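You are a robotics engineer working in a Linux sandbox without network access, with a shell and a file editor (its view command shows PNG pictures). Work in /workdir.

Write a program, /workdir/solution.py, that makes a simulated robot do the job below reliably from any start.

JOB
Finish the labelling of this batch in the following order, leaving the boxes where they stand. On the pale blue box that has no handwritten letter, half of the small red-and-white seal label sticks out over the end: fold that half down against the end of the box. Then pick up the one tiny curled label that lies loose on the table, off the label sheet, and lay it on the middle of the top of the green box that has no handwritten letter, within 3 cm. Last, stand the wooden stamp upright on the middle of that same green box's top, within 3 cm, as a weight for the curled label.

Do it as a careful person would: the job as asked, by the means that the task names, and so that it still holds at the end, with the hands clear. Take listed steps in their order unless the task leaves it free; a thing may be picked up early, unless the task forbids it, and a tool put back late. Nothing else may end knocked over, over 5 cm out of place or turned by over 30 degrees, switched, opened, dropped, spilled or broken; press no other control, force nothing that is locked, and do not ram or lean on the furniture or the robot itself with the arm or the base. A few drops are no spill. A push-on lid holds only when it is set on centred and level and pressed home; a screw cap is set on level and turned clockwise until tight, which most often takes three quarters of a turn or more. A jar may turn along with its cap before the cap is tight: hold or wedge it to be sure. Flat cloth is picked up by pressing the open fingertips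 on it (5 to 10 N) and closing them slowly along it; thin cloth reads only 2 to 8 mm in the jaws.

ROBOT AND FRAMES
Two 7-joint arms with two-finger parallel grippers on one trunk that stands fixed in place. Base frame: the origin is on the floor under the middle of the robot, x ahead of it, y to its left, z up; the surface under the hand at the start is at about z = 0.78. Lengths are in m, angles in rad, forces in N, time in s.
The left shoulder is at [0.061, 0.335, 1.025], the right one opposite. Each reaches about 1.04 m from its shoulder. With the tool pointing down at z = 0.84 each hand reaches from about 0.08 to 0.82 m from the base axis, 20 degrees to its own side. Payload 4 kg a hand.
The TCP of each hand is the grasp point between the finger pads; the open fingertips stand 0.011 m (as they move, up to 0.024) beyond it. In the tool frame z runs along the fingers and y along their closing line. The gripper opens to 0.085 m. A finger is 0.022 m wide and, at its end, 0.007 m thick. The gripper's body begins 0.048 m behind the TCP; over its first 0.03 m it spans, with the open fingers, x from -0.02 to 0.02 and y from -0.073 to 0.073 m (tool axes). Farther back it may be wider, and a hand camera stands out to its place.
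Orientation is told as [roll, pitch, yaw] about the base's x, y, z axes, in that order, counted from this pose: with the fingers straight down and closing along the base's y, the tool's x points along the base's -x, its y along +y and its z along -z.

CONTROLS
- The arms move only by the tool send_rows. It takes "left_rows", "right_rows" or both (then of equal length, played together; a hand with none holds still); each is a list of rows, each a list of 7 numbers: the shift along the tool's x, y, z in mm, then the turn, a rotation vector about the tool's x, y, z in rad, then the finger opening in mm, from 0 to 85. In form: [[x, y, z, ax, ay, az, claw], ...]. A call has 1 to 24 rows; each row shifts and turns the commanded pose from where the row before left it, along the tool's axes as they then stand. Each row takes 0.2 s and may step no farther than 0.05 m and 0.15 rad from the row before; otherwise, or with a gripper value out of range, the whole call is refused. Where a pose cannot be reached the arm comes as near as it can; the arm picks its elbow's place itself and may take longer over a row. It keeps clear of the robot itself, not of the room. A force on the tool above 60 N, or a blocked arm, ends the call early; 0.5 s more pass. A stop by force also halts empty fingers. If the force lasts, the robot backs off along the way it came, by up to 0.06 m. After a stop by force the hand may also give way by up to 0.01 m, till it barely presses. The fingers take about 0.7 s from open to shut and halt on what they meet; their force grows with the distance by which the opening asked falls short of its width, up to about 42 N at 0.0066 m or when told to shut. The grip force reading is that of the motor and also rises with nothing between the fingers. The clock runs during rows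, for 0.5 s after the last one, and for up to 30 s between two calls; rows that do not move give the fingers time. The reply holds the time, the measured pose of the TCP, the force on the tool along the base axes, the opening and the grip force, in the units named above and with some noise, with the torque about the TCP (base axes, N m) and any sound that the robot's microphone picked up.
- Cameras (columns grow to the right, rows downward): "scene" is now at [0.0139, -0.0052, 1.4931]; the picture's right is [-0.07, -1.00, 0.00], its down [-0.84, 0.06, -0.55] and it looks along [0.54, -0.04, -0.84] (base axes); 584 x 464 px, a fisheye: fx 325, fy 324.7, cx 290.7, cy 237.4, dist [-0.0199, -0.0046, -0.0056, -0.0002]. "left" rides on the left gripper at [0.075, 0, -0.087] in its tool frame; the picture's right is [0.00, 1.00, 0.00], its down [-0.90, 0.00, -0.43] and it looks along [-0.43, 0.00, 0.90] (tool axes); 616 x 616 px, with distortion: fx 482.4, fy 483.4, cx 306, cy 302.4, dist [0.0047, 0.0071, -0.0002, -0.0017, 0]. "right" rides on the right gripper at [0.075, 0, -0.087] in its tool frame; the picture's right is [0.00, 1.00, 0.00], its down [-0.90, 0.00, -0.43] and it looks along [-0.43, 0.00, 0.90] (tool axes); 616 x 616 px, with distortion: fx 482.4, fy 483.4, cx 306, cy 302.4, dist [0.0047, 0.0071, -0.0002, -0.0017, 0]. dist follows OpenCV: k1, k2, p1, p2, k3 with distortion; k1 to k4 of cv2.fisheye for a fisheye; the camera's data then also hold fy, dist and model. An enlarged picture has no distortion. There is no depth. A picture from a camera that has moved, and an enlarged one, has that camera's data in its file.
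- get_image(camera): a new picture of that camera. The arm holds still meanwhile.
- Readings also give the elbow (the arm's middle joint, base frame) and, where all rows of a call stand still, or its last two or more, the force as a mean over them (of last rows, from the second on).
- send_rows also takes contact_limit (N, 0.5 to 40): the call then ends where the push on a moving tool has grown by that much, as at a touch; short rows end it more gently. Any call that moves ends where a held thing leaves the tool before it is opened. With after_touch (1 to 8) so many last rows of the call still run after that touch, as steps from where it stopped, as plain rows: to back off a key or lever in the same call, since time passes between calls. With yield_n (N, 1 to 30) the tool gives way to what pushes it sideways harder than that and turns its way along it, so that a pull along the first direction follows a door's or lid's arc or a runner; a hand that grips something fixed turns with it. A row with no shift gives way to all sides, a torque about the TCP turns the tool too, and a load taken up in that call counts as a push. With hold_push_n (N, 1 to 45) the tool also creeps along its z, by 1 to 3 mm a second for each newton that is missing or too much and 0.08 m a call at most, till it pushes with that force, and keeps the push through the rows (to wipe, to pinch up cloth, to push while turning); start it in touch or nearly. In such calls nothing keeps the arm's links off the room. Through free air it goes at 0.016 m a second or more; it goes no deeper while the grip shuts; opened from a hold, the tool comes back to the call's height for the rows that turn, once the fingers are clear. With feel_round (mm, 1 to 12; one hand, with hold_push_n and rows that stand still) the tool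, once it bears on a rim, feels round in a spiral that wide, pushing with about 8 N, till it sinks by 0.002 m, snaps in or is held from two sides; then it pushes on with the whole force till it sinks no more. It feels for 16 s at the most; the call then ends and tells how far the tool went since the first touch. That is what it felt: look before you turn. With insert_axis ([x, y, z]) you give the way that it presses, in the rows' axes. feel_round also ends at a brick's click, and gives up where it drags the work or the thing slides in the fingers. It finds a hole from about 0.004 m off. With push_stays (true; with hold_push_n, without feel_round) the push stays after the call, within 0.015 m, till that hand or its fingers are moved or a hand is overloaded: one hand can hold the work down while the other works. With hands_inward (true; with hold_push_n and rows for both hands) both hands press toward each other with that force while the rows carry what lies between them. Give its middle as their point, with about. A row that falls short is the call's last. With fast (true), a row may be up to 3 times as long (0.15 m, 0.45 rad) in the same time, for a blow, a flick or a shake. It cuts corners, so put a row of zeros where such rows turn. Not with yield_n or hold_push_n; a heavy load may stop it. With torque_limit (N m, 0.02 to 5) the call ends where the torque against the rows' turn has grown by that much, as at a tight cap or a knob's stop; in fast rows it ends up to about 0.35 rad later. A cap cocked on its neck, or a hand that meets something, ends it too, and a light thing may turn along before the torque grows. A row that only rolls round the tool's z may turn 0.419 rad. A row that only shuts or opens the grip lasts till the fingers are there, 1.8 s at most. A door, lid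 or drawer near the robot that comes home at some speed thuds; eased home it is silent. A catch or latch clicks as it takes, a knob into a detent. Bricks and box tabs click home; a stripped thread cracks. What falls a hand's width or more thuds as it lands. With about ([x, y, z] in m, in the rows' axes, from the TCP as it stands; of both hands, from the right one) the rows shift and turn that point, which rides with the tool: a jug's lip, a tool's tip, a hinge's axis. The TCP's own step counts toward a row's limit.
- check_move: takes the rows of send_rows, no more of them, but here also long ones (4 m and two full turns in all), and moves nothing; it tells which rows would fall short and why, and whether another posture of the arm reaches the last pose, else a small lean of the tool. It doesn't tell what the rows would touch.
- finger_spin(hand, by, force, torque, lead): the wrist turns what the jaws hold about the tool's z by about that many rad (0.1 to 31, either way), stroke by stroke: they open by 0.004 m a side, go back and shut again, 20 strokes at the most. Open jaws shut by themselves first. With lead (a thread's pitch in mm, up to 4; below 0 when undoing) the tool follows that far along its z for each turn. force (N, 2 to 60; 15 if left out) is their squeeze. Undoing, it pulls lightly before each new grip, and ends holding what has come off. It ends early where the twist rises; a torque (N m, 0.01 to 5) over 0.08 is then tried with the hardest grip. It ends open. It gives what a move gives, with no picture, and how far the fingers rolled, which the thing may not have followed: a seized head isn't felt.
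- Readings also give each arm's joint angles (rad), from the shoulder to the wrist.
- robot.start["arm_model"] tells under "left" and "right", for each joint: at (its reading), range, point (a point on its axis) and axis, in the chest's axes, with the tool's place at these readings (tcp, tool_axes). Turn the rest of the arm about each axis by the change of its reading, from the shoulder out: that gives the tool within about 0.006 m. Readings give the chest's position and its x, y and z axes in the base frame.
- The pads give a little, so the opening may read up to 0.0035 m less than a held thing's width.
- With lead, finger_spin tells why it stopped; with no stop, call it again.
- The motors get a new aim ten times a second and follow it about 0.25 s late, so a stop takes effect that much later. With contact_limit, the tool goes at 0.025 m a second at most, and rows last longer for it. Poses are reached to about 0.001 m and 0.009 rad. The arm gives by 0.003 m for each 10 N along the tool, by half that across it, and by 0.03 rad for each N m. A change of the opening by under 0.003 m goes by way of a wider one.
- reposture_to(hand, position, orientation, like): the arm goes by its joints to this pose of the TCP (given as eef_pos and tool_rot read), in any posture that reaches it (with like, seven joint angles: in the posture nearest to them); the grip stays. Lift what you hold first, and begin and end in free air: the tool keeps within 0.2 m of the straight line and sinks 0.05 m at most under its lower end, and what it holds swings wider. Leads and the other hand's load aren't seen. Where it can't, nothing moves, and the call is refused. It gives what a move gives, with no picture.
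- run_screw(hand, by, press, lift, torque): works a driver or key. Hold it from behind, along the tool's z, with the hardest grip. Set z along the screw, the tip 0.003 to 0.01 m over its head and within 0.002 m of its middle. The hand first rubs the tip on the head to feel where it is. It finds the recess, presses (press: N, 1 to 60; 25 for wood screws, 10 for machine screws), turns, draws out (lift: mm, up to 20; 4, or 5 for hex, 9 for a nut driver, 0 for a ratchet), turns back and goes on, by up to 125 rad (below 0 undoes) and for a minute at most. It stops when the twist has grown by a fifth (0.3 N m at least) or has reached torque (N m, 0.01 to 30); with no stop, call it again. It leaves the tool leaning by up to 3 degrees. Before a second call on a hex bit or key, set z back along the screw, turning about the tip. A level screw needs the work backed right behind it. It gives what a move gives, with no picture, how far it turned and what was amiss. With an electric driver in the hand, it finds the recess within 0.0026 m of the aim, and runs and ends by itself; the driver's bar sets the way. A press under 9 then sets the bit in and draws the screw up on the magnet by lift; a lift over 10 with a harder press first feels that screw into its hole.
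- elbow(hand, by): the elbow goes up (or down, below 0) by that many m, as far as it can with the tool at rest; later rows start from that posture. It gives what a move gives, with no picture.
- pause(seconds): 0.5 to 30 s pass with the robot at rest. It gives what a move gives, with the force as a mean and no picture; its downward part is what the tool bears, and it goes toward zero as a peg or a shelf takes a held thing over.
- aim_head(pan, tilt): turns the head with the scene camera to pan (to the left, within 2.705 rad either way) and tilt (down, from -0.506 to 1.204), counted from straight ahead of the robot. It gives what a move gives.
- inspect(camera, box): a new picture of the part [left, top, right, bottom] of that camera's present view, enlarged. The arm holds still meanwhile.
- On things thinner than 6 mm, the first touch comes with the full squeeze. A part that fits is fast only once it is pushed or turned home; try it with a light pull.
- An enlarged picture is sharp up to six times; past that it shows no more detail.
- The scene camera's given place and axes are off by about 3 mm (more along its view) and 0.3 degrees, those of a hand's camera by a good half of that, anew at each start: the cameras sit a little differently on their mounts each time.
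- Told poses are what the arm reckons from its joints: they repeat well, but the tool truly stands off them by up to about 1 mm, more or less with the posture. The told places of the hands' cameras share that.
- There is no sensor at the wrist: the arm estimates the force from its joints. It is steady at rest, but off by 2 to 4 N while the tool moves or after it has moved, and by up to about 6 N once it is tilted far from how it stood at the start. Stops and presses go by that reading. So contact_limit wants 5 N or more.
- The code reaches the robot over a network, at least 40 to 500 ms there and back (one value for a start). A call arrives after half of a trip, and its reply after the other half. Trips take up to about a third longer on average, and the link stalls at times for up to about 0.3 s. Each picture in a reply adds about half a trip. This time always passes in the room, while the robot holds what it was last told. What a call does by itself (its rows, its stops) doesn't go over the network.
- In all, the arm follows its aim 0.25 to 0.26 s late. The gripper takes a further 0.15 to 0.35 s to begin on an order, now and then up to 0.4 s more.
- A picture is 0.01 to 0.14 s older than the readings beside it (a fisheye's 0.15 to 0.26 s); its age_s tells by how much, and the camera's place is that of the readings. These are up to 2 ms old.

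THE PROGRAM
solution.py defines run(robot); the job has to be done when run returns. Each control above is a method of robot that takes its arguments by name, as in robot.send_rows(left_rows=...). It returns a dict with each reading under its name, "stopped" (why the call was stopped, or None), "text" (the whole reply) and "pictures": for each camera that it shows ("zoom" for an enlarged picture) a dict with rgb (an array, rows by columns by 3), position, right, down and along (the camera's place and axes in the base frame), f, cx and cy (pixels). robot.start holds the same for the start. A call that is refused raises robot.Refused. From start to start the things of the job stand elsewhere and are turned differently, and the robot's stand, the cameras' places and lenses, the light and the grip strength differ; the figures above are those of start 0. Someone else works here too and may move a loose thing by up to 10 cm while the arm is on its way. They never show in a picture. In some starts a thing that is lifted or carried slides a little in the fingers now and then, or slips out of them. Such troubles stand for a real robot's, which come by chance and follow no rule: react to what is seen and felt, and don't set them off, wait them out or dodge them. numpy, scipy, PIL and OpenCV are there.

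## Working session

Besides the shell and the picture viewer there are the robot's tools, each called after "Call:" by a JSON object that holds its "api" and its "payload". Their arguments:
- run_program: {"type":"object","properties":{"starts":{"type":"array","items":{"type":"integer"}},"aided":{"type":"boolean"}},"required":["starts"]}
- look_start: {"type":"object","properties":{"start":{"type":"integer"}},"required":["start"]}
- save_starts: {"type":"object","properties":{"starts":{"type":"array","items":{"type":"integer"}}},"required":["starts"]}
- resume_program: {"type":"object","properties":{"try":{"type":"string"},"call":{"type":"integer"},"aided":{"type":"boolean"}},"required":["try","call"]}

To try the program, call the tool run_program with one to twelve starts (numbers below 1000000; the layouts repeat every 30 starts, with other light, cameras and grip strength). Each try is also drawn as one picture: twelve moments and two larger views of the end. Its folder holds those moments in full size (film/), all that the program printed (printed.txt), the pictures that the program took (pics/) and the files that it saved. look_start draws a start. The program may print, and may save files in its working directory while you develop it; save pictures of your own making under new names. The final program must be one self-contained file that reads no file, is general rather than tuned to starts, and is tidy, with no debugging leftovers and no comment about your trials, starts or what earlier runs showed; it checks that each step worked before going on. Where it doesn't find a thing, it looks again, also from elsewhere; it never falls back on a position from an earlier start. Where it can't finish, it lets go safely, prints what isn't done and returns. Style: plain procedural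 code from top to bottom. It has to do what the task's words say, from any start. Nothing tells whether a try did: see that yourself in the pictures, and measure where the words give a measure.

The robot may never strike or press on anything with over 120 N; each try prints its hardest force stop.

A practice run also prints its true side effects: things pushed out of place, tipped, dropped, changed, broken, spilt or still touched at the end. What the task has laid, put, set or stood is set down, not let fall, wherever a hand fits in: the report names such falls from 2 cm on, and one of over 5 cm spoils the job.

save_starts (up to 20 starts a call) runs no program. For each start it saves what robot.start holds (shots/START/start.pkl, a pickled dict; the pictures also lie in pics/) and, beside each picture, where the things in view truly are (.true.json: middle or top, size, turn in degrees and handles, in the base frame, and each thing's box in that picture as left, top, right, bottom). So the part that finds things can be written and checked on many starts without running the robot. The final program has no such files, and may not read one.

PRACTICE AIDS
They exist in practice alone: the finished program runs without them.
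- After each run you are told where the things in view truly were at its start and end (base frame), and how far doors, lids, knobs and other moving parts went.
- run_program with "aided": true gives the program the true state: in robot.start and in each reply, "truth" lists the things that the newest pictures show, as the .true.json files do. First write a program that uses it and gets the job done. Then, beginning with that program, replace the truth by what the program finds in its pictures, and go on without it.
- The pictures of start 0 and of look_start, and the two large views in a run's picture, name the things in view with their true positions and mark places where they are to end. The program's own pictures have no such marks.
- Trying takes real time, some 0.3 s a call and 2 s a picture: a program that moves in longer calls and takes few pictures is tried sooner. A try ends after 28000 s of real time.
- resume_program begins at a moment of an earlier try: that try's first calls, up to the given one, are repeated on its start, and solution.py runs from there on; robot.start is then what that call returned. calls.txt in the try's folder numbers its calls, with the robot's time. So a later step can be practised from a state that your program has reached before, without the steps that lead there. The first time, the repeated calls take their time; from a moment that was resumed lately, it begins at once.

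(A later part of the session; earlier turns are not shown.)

```bash
cd /workdir && sed -n 1,420p solution.py
```

```text
"""Fold the loose seal, lay the curled label on the unmarked green box, and weight it with the stamp.

Things are found by colour and measured by fitting their outlines to the pictures. Heights that
matter are felt by touch. Each step is checked in a new picture and repeated if it did not work.
Lengths are in m and angles in rad, but finger openings ("claw") are in mm.
"""
import cv2
import numpy as np
from scipy.optimize import minimize
from scipy.spatial.transform import Rotation

UP = np.array([0.0, 0.0, 1.0])
TABLE = 0.78
TABLE_TINTS = np.array([0.0, -0.21])

# The robot.
SIDE = {"left": 1, "right": -1}
SHOULDER = {"left": np.array([0.061, 0.335, 1.025]), "right": np.array([0.061, -0.335, 1.025])}
POINTING_DOWN = np.diag([-1.0, 1.0, -1.0])
CAMERA_PLACE = np.array([0.075, 0.0, -0.087])    # in the tool frame
CAMERA_ALONG = np.array([-0.43, 0.0, 0.903])
UPPER_ARM, FOREARM, WRIST = 0.42, 0.314, 0.31    # shoulder to elbow, on to the wrist, on to the TCP
REACH = 0.71                                     # shoulder to wrist, with the elbow still bent
WRIST_BEND = 1.8                                 # the most that is asked of the wrist
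TIPS = np.array([0.0, 0.0, 0.024])               # the nearly shut fingertips, in the tool frame
EMPTY_GRIP = 0.00015                             # shut fingers with paper between them read more
FINGER_WIDTH, FINGER_THICKNESS = 0.022, 0.007
CLEAR_HEIGHT = 0.94                              # the hand passes over everything on the table
SWING_HEIGHT = 1.03                              # the same, for moves by the joints

# The things.
GREEN_BOX = np.array([0.151, 0.117, 0.0355])
GREEN_BAND = (0.006, 0.0485)                     # the cream band, along the box from its middle
GREEN_TOPS = TABLE + GREEN_BOX[2] * np.array([1, 2])
BLUE_BOX = np.array([0.133, 0.083, 0.0615])
BLUE_TOPS = TABLE + BLUE_BOX[2] * np.array([1, 2])
LEAST_INK = 25e-6                                # the least area of a handwritten letter
LABEL_HALF, LABEL_WIDTH = 0.009, 0.012
FOLDED = 0.25                                    # the greatest slope of a seal that lies down
FRAME_OUTER, FRAME_INNER = (0.0083, 0.00545), (0.0066, 0.0038)    # red frame: length, half width
STAMP_BASE = np.array([0.062, 0.032, 0.018])
KNOB_HEIGHT, KNOB_RADIUS = 0.0615, 0.0162
NECK_HEIGHT, NECK_RADIUS = 0.034, 0.0072
STAMP_TILTS = (0.0, 1.57, 1.88, 1.57, 1.88)      # standing, and fallen on each side of its base

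# The job.
NEAR_MIDDLE = 0.016                              # what is accepted, of the 3 cm that are allowed
PINCH_CLAW = 28
APPROACH = 0.075                                 # the straight way in to the knob
ATTEMPTS = 8

# For each hand: the commanded place, rotation and claw, and whether it holds a thing.
hands = {}
# For each camera: how often it has shown each pair of tints where the table is.
tint_counts = {}


class Trouble(Exception):
    """A step did not go as planned."""


# ---------------------------------------------------------------- geometry of pictures

def ahead(heading):
    return np.array([np.cos(heading), np.sin(heading), 0.0])


def across(heading):
    return np.array([-np.sin(heading), np.cos(heading), 0.0])


def fisheye_radius(angle, k):
    return angle * (1 + k[0] * angle ** 2 + k[1] * angle ** 4 + k[2] * angle ** 6 + k[3] * angle ** 8)


def project(pic, points):
    """Pixels of points in the base frame. The slight distortion of the hand cameras is left out."""
    offset = np.asarray(points) - pic["position"]
    x, y, z = offset @ pic["right"], offset @ pic["down"], offset @ pic["along"]
    if pic.get("model") == "fisheye":
        radius = np.maximum(np.hypot(x, y), 1e-9)
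        scale = fisheye_radius(np.arctan2(radius, z), pic["dist"]) / radius
    else:
        scale = 1 / np.maximum(z, 0.01)
    return np.stack([pic["cx"] + pic["f"] * x * scale, pic["cy"] + pic.get("fy", pic["f"]) * y * scale], -1)


def ray(pic, pixel):
    x, y, z = (pixel[0] - pic["cx"]) / pic["f"], (pixel[1] - pic["cy"]) / pic.get("fy", pic["f"]), 1.0
    if pic.get("model") == "fisheye":
        angles = np.linspace(0, 1.3, 200)
        radius = max(np.hypot(x, y), 1e-6)
        z = radius / np.tan(np.interp(radius, fisheye_radius(angles, pic["dist"]), angles))
    direction = x * pic["right"] + y * pic["down"] + z * pic["along"]
    return direction / np.linalg.norm(direction)


def on_level(pic, pixel, z):
    """The point at height z that a pixel shows."""
    direction = ray(pic, pixel)
    return pic["position"] + direction * (z - pic["position"][2]) / min(direction[2], -1e-3)


def pixels_per_metre(pic, point):
    return pic["f"] / np.linalg.norm(point - pic["position"])


def usual_scale(pic, z):
    """The pixels per metre in the middle of a picture, for things at height z."""
    return pixels_per_metre(pic, on_level(pic, np.array(pic["rgb"].shape[1::-1]) / 2, z))


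def on_work_area(point):
    return 0.2 < point[0] < 1.05 and abs(point[1]) < 0.65


def flatten(pic, origin, axis_u, axis_v, span_u, span_v):
    """A flat face of a thing, seen squarely at 2 px a mm, with each pixel's place on the face."""
    u, v = np.meshgrid(np.arange(*span_u, 0.0005), np.arange(*span_v, 0.0005))
    pixels = project(pic, origin + u[..., None] * axis_u + v[..., None] * axis_v).astype(np.float32)
    return cv2.remap(pic["rgb"], pixels, None, cv2.INTER_LINEAR, borderMode=cv2.BORDER_REPLICATE), u, v


# ---------------------------------------------------------------- colours

def tints(pic):
    """Red and blue against green, as log ratios, which are blind to light and shade."""
    rgb = cv2.GaussianBlur(pic["rgb"].astype(np.float32), (0, 0), 0.8) + 4
    return np.log(rgb[..., 0] / rgb[..., 1]), np.log(rgb[..., 2] / rgb[..., 1]), rgb.max(axis=2) > 18


def colour_cast(camera, pic):
    """How far the table's tints in this picture are off their usual values.

    The table is told by the commonest tints in all the pictures that this camera has taken of it.
    """
    red, blue, lit = tints(pic)
    spots = [(x, y, TABLE) for x in np.arange(0.35, 0.9, 0.01) for y in np.arange(-0.5, 0.5, 0.01)]
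    u, v = project(pic, spots).T.astype(int)
    inside = (u >= 0) & (u < lit.shape[1]) & (v >= 0) & (v < lit.shape[0])
    u, v = u[inside], v[inside]
    off = np.stack([red[v, u], blue[v, u]], axis=1)[lit[v, u]] - TABLE_TINTS
    edges = np.arange(-0.41, 0.42, 0.02)
    counts = tint_counts[camera] = tint_counts.get(camera, 0) + np.histogram2d(*off.T, bins=[edges, edges])[0]
    commonest = edges[list(np.unravel_index(cv2.GaussianBlur(counts, (0, 0), 1.5).argmax(), counts.shape))] + 0.01
    off = off[(np.abs(off - commonest) < 0.12).all(axis=1)]
    return np.median(off, axis=0) if len(off) > 30 else commonest


def with_masks(pic, cast):
    """The picture with a mask for each colour that matters."""
    red, blue, lit = tints(pic)
    red, blue = red - cast[0], blue - cast[1]
    return dict(pic, cast=cast, masks={
        "red": lit & (red > 0.18) & (blue > -0.12) & (red - blue > 0.12),
        "pink": lit & (red > 0.05) & (red + blue > 0.07) & (red - blue > -0.05),
        "green": lit & (red < -0.1) & (blue < -0.6),
        "pale": lit & (red < -0.06) & (red > -0.5) & (blue > -0.06) & (blue < 0.35),
        "wood": lit & (red > 0.12) & (blue < -0.22) & (red - blue > 0.42),
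        "table": (np.abs(red) < 0.15) & (blue < -0.08) & (blue > -0.45),
    })


def blobs(mask, gap, least):
    """The patches of a mask, with gaps of that many pixels bridged: (mask, middle, size) each."""
    bridged = cv2.morphologyEx(mask.astype(np.uint8), cv2.MORPH_CLOSE, np.ones((gap, gap), np.uint8))
    _, names, stats, middles = cv2.connectedComponentsWithStats(bridged)
    return [((names == i) & mask, middles[i], max(stats[i, 2:4]))
            for i in np.argsort(-stats[:, 4]) if i > 0 and stats[i, 4] >= least]


def red_marks(pic, shade, level):
    """Label-sized red patches at about this height, with the shares of the colours round them."""
    masks = pic["masks"]
    rows, columns = np.indices(masks[shade].shape)
    marks = []
    for mask, middle, size in blobs(masks[shade], int(0.002 * usual_scale(pic, level)) + 3, 12):
        place = on_level(pic, middle, level)
        whole = not (mask[[0, -1]].any() or mask[:, [0, -1]].any())
        scale = pixels_per_metre(pic, place)
        if whole and on_work_area(place) and 0.008 < size / scale < 0.028:
            distance = np.hypot(columns - middle[0], rows - middle[1])
            ring = (distance > 0.7 * size) & (distance < 1.2 * size)
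            shares = {name: masks[name][ring].mean() for name in ("pale", "green", "table", "pink")}
            marks.append(dict(shares, mask=mask, pixel=middle, place=place, area=mask.sum() / scale ** 2))
    return marks


def ink_area(flat, channel, darker_than, where):
    """The area of strokes that are much darker than the card round them, on a flattened face."""
    shade = cv2.GaussianBlur(flat[..., channel].astype(np.float32), (0, 0), 1.0)
    card = cv2.morphologyEx(shade, cv2.MORPH_CLOSE, np.ones((21, 21), np.uint8))
    return np.count_nonzero((shade < darker_than * card) & where) * 0.0005 ** 2


# ---------------------------------------------------------------- outlines and their fit
# An outline is a list of convex parts: (corners, 1 if it has the thing's colour or 0 if it is blank).

def face(origin, axis_u, axis_v, span_u, span_v, shade=1):
    """A rectangle that faces along axis_u x axis_v."""
    corners = [origin + span_u[i] * axis_u + span_v[j] * axis_v for i, j in ((0, 0), (1, 0), (1, 1), (0, 1))]
    return np.array(corners), shade


def label_halves(heading, slopes):
    """The axes of a label's halves, which leave the fold at these slopes."""
    return [(np.cos(slope) * ahead(heading) + np.sin(slope) * UP, side * across(heading))
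            for slope, side in zip(slopes, (-1, 1))]


def red_frame(fold, halves):
    (length, width), (inner_length, inner_width) = FRAME_OUTER, FRAME_INNER
    strips = [((0, length), (inner_width, width)), ((0, length), (-width, -inner_width)),
              ((inner_length, length), (-width, width))]
    return [face(fold, *axes, *strip) for axes in halves for strip in strips]


def seal_outline(values):
    """A seal with one half on a box's end: x, y, z of the fold, heading into the box, free half's slope."""
    return red_frame(values[:3], label_halves(values[3], (-np.pi / 2, values[4])))


def curled_outline(values):
    """A label with one half lying flat: x, y, z of the fold, heading to the raised half, its slope."""
    halves = label_halves(values[3], (np.pi, values[4]))
    way, side = halves[1]
    back = face(values[:3], way, -side, (0, LABEL_HALF), (-LABEL_WIDTH / 2, LABEL_WIDTH / 2), shade=0)
    return red_frame(values[:3], halves) + [back]


def green_outline(values):
    """The green faces of a pile of boxes on the table: x, y, z of its top's middle, heading."""
    top, along, side = values[:3], ahead(values[3]), across(values[3])
    half_length, half_width = GREEN_BOX[:2] / 2
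    width, height = (-half_width, half_width), (TABLE - top[2], 0)
    faces = [face(top + half_length * along, side, UP, width, height),
             face(top - half_length * along, UP, side, height, width)]
    for span in ((-half_length, GREEN_BAND[0]), (GREEN_BAND[1], half_length)):
        faces += [face(top, along, side, span, width), face(top - half_width * side, along, UP, span, height),
                  face(top + half_width * side, UP, along, height, span)]
    return faces


def stamp_parts():
    """The outline of an upright stamp round its knob: base, neck, knob, and the blank plate and sole."""
    foot, along, side = -KNOB_HEIGHT * UP, ahead(0), across(0)
    half_length, half_width = STAMP_BASE[:2] / 2
    circle = np.array([ahead(heading) for heading in np.arange(0, 2 * np.pi, np.pi / 8)])
    base = [face(foot + z * UP, side, along, (-half_width, half_width), (-half_length, half_length))[0]
            for z in (0.004, STAMP_BASE[2])]
    neck = [foot + NECK_RADIUS * circle + z * UP for z in (STAMP_BASE[2], NECK_HEIGHT)]
    knob = [KNOB_RADIUS * (np.cos(a) * circle + np.sin(a) * UP) for a in np.linspace(-0.4, 1.4, 6)]
    plate = face(foot - half_width * side, along, UP, (-0.026, 0.026), (0.006, 0.016), shade=0)
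    return [(np.vstack(solid), 1) for solid in (base, neck, knob + neck[1:])] + [plate, (base[0], 0)]


def tipped(heading, side):
    """The rotation that turns the stamp to a heading, and then tips it that way if it lies on a side."""
    return Rotation.from_euler("yz", [STAMP_TILTS[int(side)], heading]).as_matrix()


def stamp_outline(values):
    """The stamp: x, y, z of its knob, heading, and the side that it lies on (0 if it stands)."""
    rotation = tipped(*values[3:]) @ Rotation.from_euler("z", values[4] * np.pi / 2).as_matrix()
    return [(values[:3] + corners @ rotation.T, shade) for corners, shade in stamp_parts()]


def draw(pic, parts, shape):
    """The mask of an outline's parts: convex solids, and faces as far as they are turned to the camera."""
    drawn = np.zeros(shape, np.uint8)
    for corners, shade in parts:
        pixels = np.clip(project(pic, corners) * 16, -1e5, 1e5).astype(np.int32)
        if len(corners) > 4 or cv2.contourArea(pixels, oriented=True) < 0:
            cv2.fillConvexPoly(drawn, cv2.convexHull(pixels), shade, shift=4)
    return drawn


def cut_out(pic, mask, margin=25):
    """A view for fitting: the part of a picture round a mask, and that part of the mask."""
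    left, top, width, height = cv2.boundingRect(mask.astype(np.uint8))
    left, top, right, bottom = max(left - margin, 0), max(top - margin, 0), left + width + margin, top + height + margin
    return dict(pic, cx=pic["cx"] - left, cy=pic["cy"] - top), mask[top:bottom, left:right].astype(np.uint8)


def match(parts, views):
    """How well an outline covers the masks of all views, from 0 to 1."""
    scores = []
    for pic, mask in views:
        drawn = draw(pic, parts, mask.shape)
        scores.append(2 * cv2.countNonZero(drawn & mask) / (cv2.countNonZero(drawn) + cv2.countNonZero(mask) + 1))
    return np.mean(scores)


def fit(outline, views, guesses, steps, keep=3):
    """The values with which an outline matches the views best, and that match.

    The best few guesses are refined. Each row of steps is a way in which the values may change.
    """
    steps = np.array(steps, float)
    if steps.ndim == 1:
        steps = np.diag(steps)[steps != 0]
    corners = np.vstack([np.zeros(len(steps)), np.eye(len(steps))])
    results = []
    for values in sorted(np.array(guesses, float), key=lambda guess: -match(outline(guess), views))[:keep]:
        for size in (1.0, -0.5, 0.25):
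            result = minimize(lambda u: -match(outline(values + u @ steps), views), corners[0], method="Nelder-Mead",
                              options={"initial_simplex": size * corners, "xatol": 0.03, "fatol": 1e-3, "maxfev": 250})
            values = values + result.x @ steps
        results.append((values, -result.fun))
    return max(results, key=lambda item: item[1])


# ---------------------------------------------------------------- things in a picture

def middle_of(mask):
    moments = cv2.moments(mask.astype(np.uint8))
    return np.array([moments["m10"], moments["m01"]]) / max(moments["m00"], 1)


def centred(outline, values, view):
    """The values, shifted at their height so that the outline lies on the middle of the view's mask."""
    pic, mask = view
    wanted = on_level(pic, middle_of(mask), values[2])
    values = np.array([*wanted, *values[3:]])
    for _ in range(2):
        values[:3] += wanted - on_level(pic, middle_of(draw(pic, outline(values), mask.shape)), values[2])
    return values


def measure_seal(pic, mark, levels):
    view = cut_out(pic, mark["mask"])
    line_of_sight = ray(pic, mark["pixel"])
    facing = np.arctan2(line_of_sight[1], line_of_sight[0])
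    guesses = [centred(seal_outline, (0, 0, z, facing + turn, slope), view)
               for z in levels for turn in np.arange(-1.2, 1.3, 0.15) for slope in (0, 0.4, 0.8, 1.2, 1.6)]
    return fit(seal_outline, [view], guesses, (0.0006, 0.0006, 0, 0.08, 0.2))


def measure_label(pic, mark, level):
    view = cut_out(pic, mark["mask"])
    guesses = [centred(curled_outline, (0, 0, level, heading, slope), view)
               for heading in np.arange(0, 2 * np.pi, 0.15) for slope in (0.2, 0.7, 1.1, 1.5, 1.9, 2.3)]
    return fit(curled_outline, [view], guesses, (0.0006, 0.0006, 0, 0.08, 0.2), keep=5)


def seal_box_ink(pic, seal):
    """The area of black strokes on the end of the box that bears this seal. Its print is teal."""
    flat, u, v = flatten(pic, seal[:3], across(seal[3]), -UP, (-0.034, 0.034), (0.006, 0.05))
    return ink_area(flat, 2, 0.45, (np.abs(u) > 0.008) | (v > 0.011))


def measure_green(pic, mask, level):
    """The pile of green boxes with its top at this height that fits a part of the mask best."""
    pixels = np.argwhere(mask)[:, ::-1]
    tops = [on_level(pic, pixel, level) for pixel in pixels[np.linspace(0, len(pixels) - 1, 60).astype(int)]]
    guesses = [(*top, heading) for top in tops for heading in np.arange(0, 2 * np.pi, np.pi / 8)]
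    return fit(green_outline, [cut_out(pic, mask)], guesses, (0.008, 0.008, 0, 0.15), keep=5)


def green_piles(pic):
    """The piles of green boxes in a picture, each taken out of the mask when it has been fitted."""
    mask = np.zeros_like(pic["masks"]["green"])
    for patch, middle, _ in blobs(pic["masks"]["green"], 3, 50):
        if on_work_area(on_level(pic, middle, TABLE)):
            mask |= patch
    piles = []
    while mask.any() and len(piles) < 4:
        pile, _ = max((measure_green(pic, mask, level) for level in GREEN_TOPS), key=lambda result: result[1])
        drawn = draw(pic, green_outline(pile), mask.shape) > 0
        if mask[drawn].mean() < 0.6:
            break
        piles.append(pile)
        mask &= ~drawn
    return piles


def green_box_ink(pic, pile):
    """The area of black strokes on the top of a pile, outside the printed band and wattage."""
    half_length, half_width = GREEN_BOX[:2] / 2 - 0.004
    flat, u, v = flatten(pic, pile[:3], ahead(pile[3]), across(pile[3]),
                         (-half_length, half_length), (-half_width, half_width))
    return ink_area(flat, 1, 0.55, (u < GREEN_BAND[0] - 0.003) | ((u > GREEN_BAND[1] + 0.002) & (np.abs(v) > 0.025)))


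def wooden_patches(pic):
    """Patches of the stamp's colour and of about its size, the largest first."""
    patches = []
    for mask, middle, size in blobs(pic["masks"]["wood"], int(0.013 * usual_scale(pic, TABLE)) + 1, 40):
        place = on_level(pic, middle, TABLE + 0.04)
        scale = pixels_per_metre(pic, place)
        if on_work_area(place) and 0.03 < size / scale < 0.13 and mask.sum() / scale ** 2 > 0.0007:
            patches.append(mask)
    return patches


def measure_stamp(pic, mask, height, sides):
    view = cut_out(pic, mask)
    guesses = [centred(stamp_outline, (0, 0, height, heading, side), view)
               for heading in np.arange(0, 2 * np.pi, 0.2) for side in sides]
    return fit(stamp_outline, [view], guesses, (0.002, 0.002, 0, 0.1, 0))


def follow_pile(pic, pile, reach):
    """A pile of green boxes, fitted anew up to that far from where it was last seen."""
    shifts = np.linspace(-reach, reach, 9)
    guesses = [pile + (x, y, 0, 0) for x in shifts for y in shifts]
    return fit(green_outline, [(pic, pic["masks"]["green"].astype(np.uint8))], guesses, (0.005, 0.005, 0, 0.05))[0]


def cover(pic, parts, colour):
    """The share of an outline that has this colour."""
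    drawn = draw(pic, parts, pic["rgb"].shape[:2]) > 0
    return np.count_nonzero(pic["masks"][colour] & drawn) / max(np.count_nonzero(drawn), 1)


# ---------------------------------------------------------------- reach and room

def orientation(yaw, pitch=0.0, roll=0.0):
    return Rotation.from_euler("xyz", [roll, pitch, yaw]).as_matrix() @ POINTING_DOWN
```

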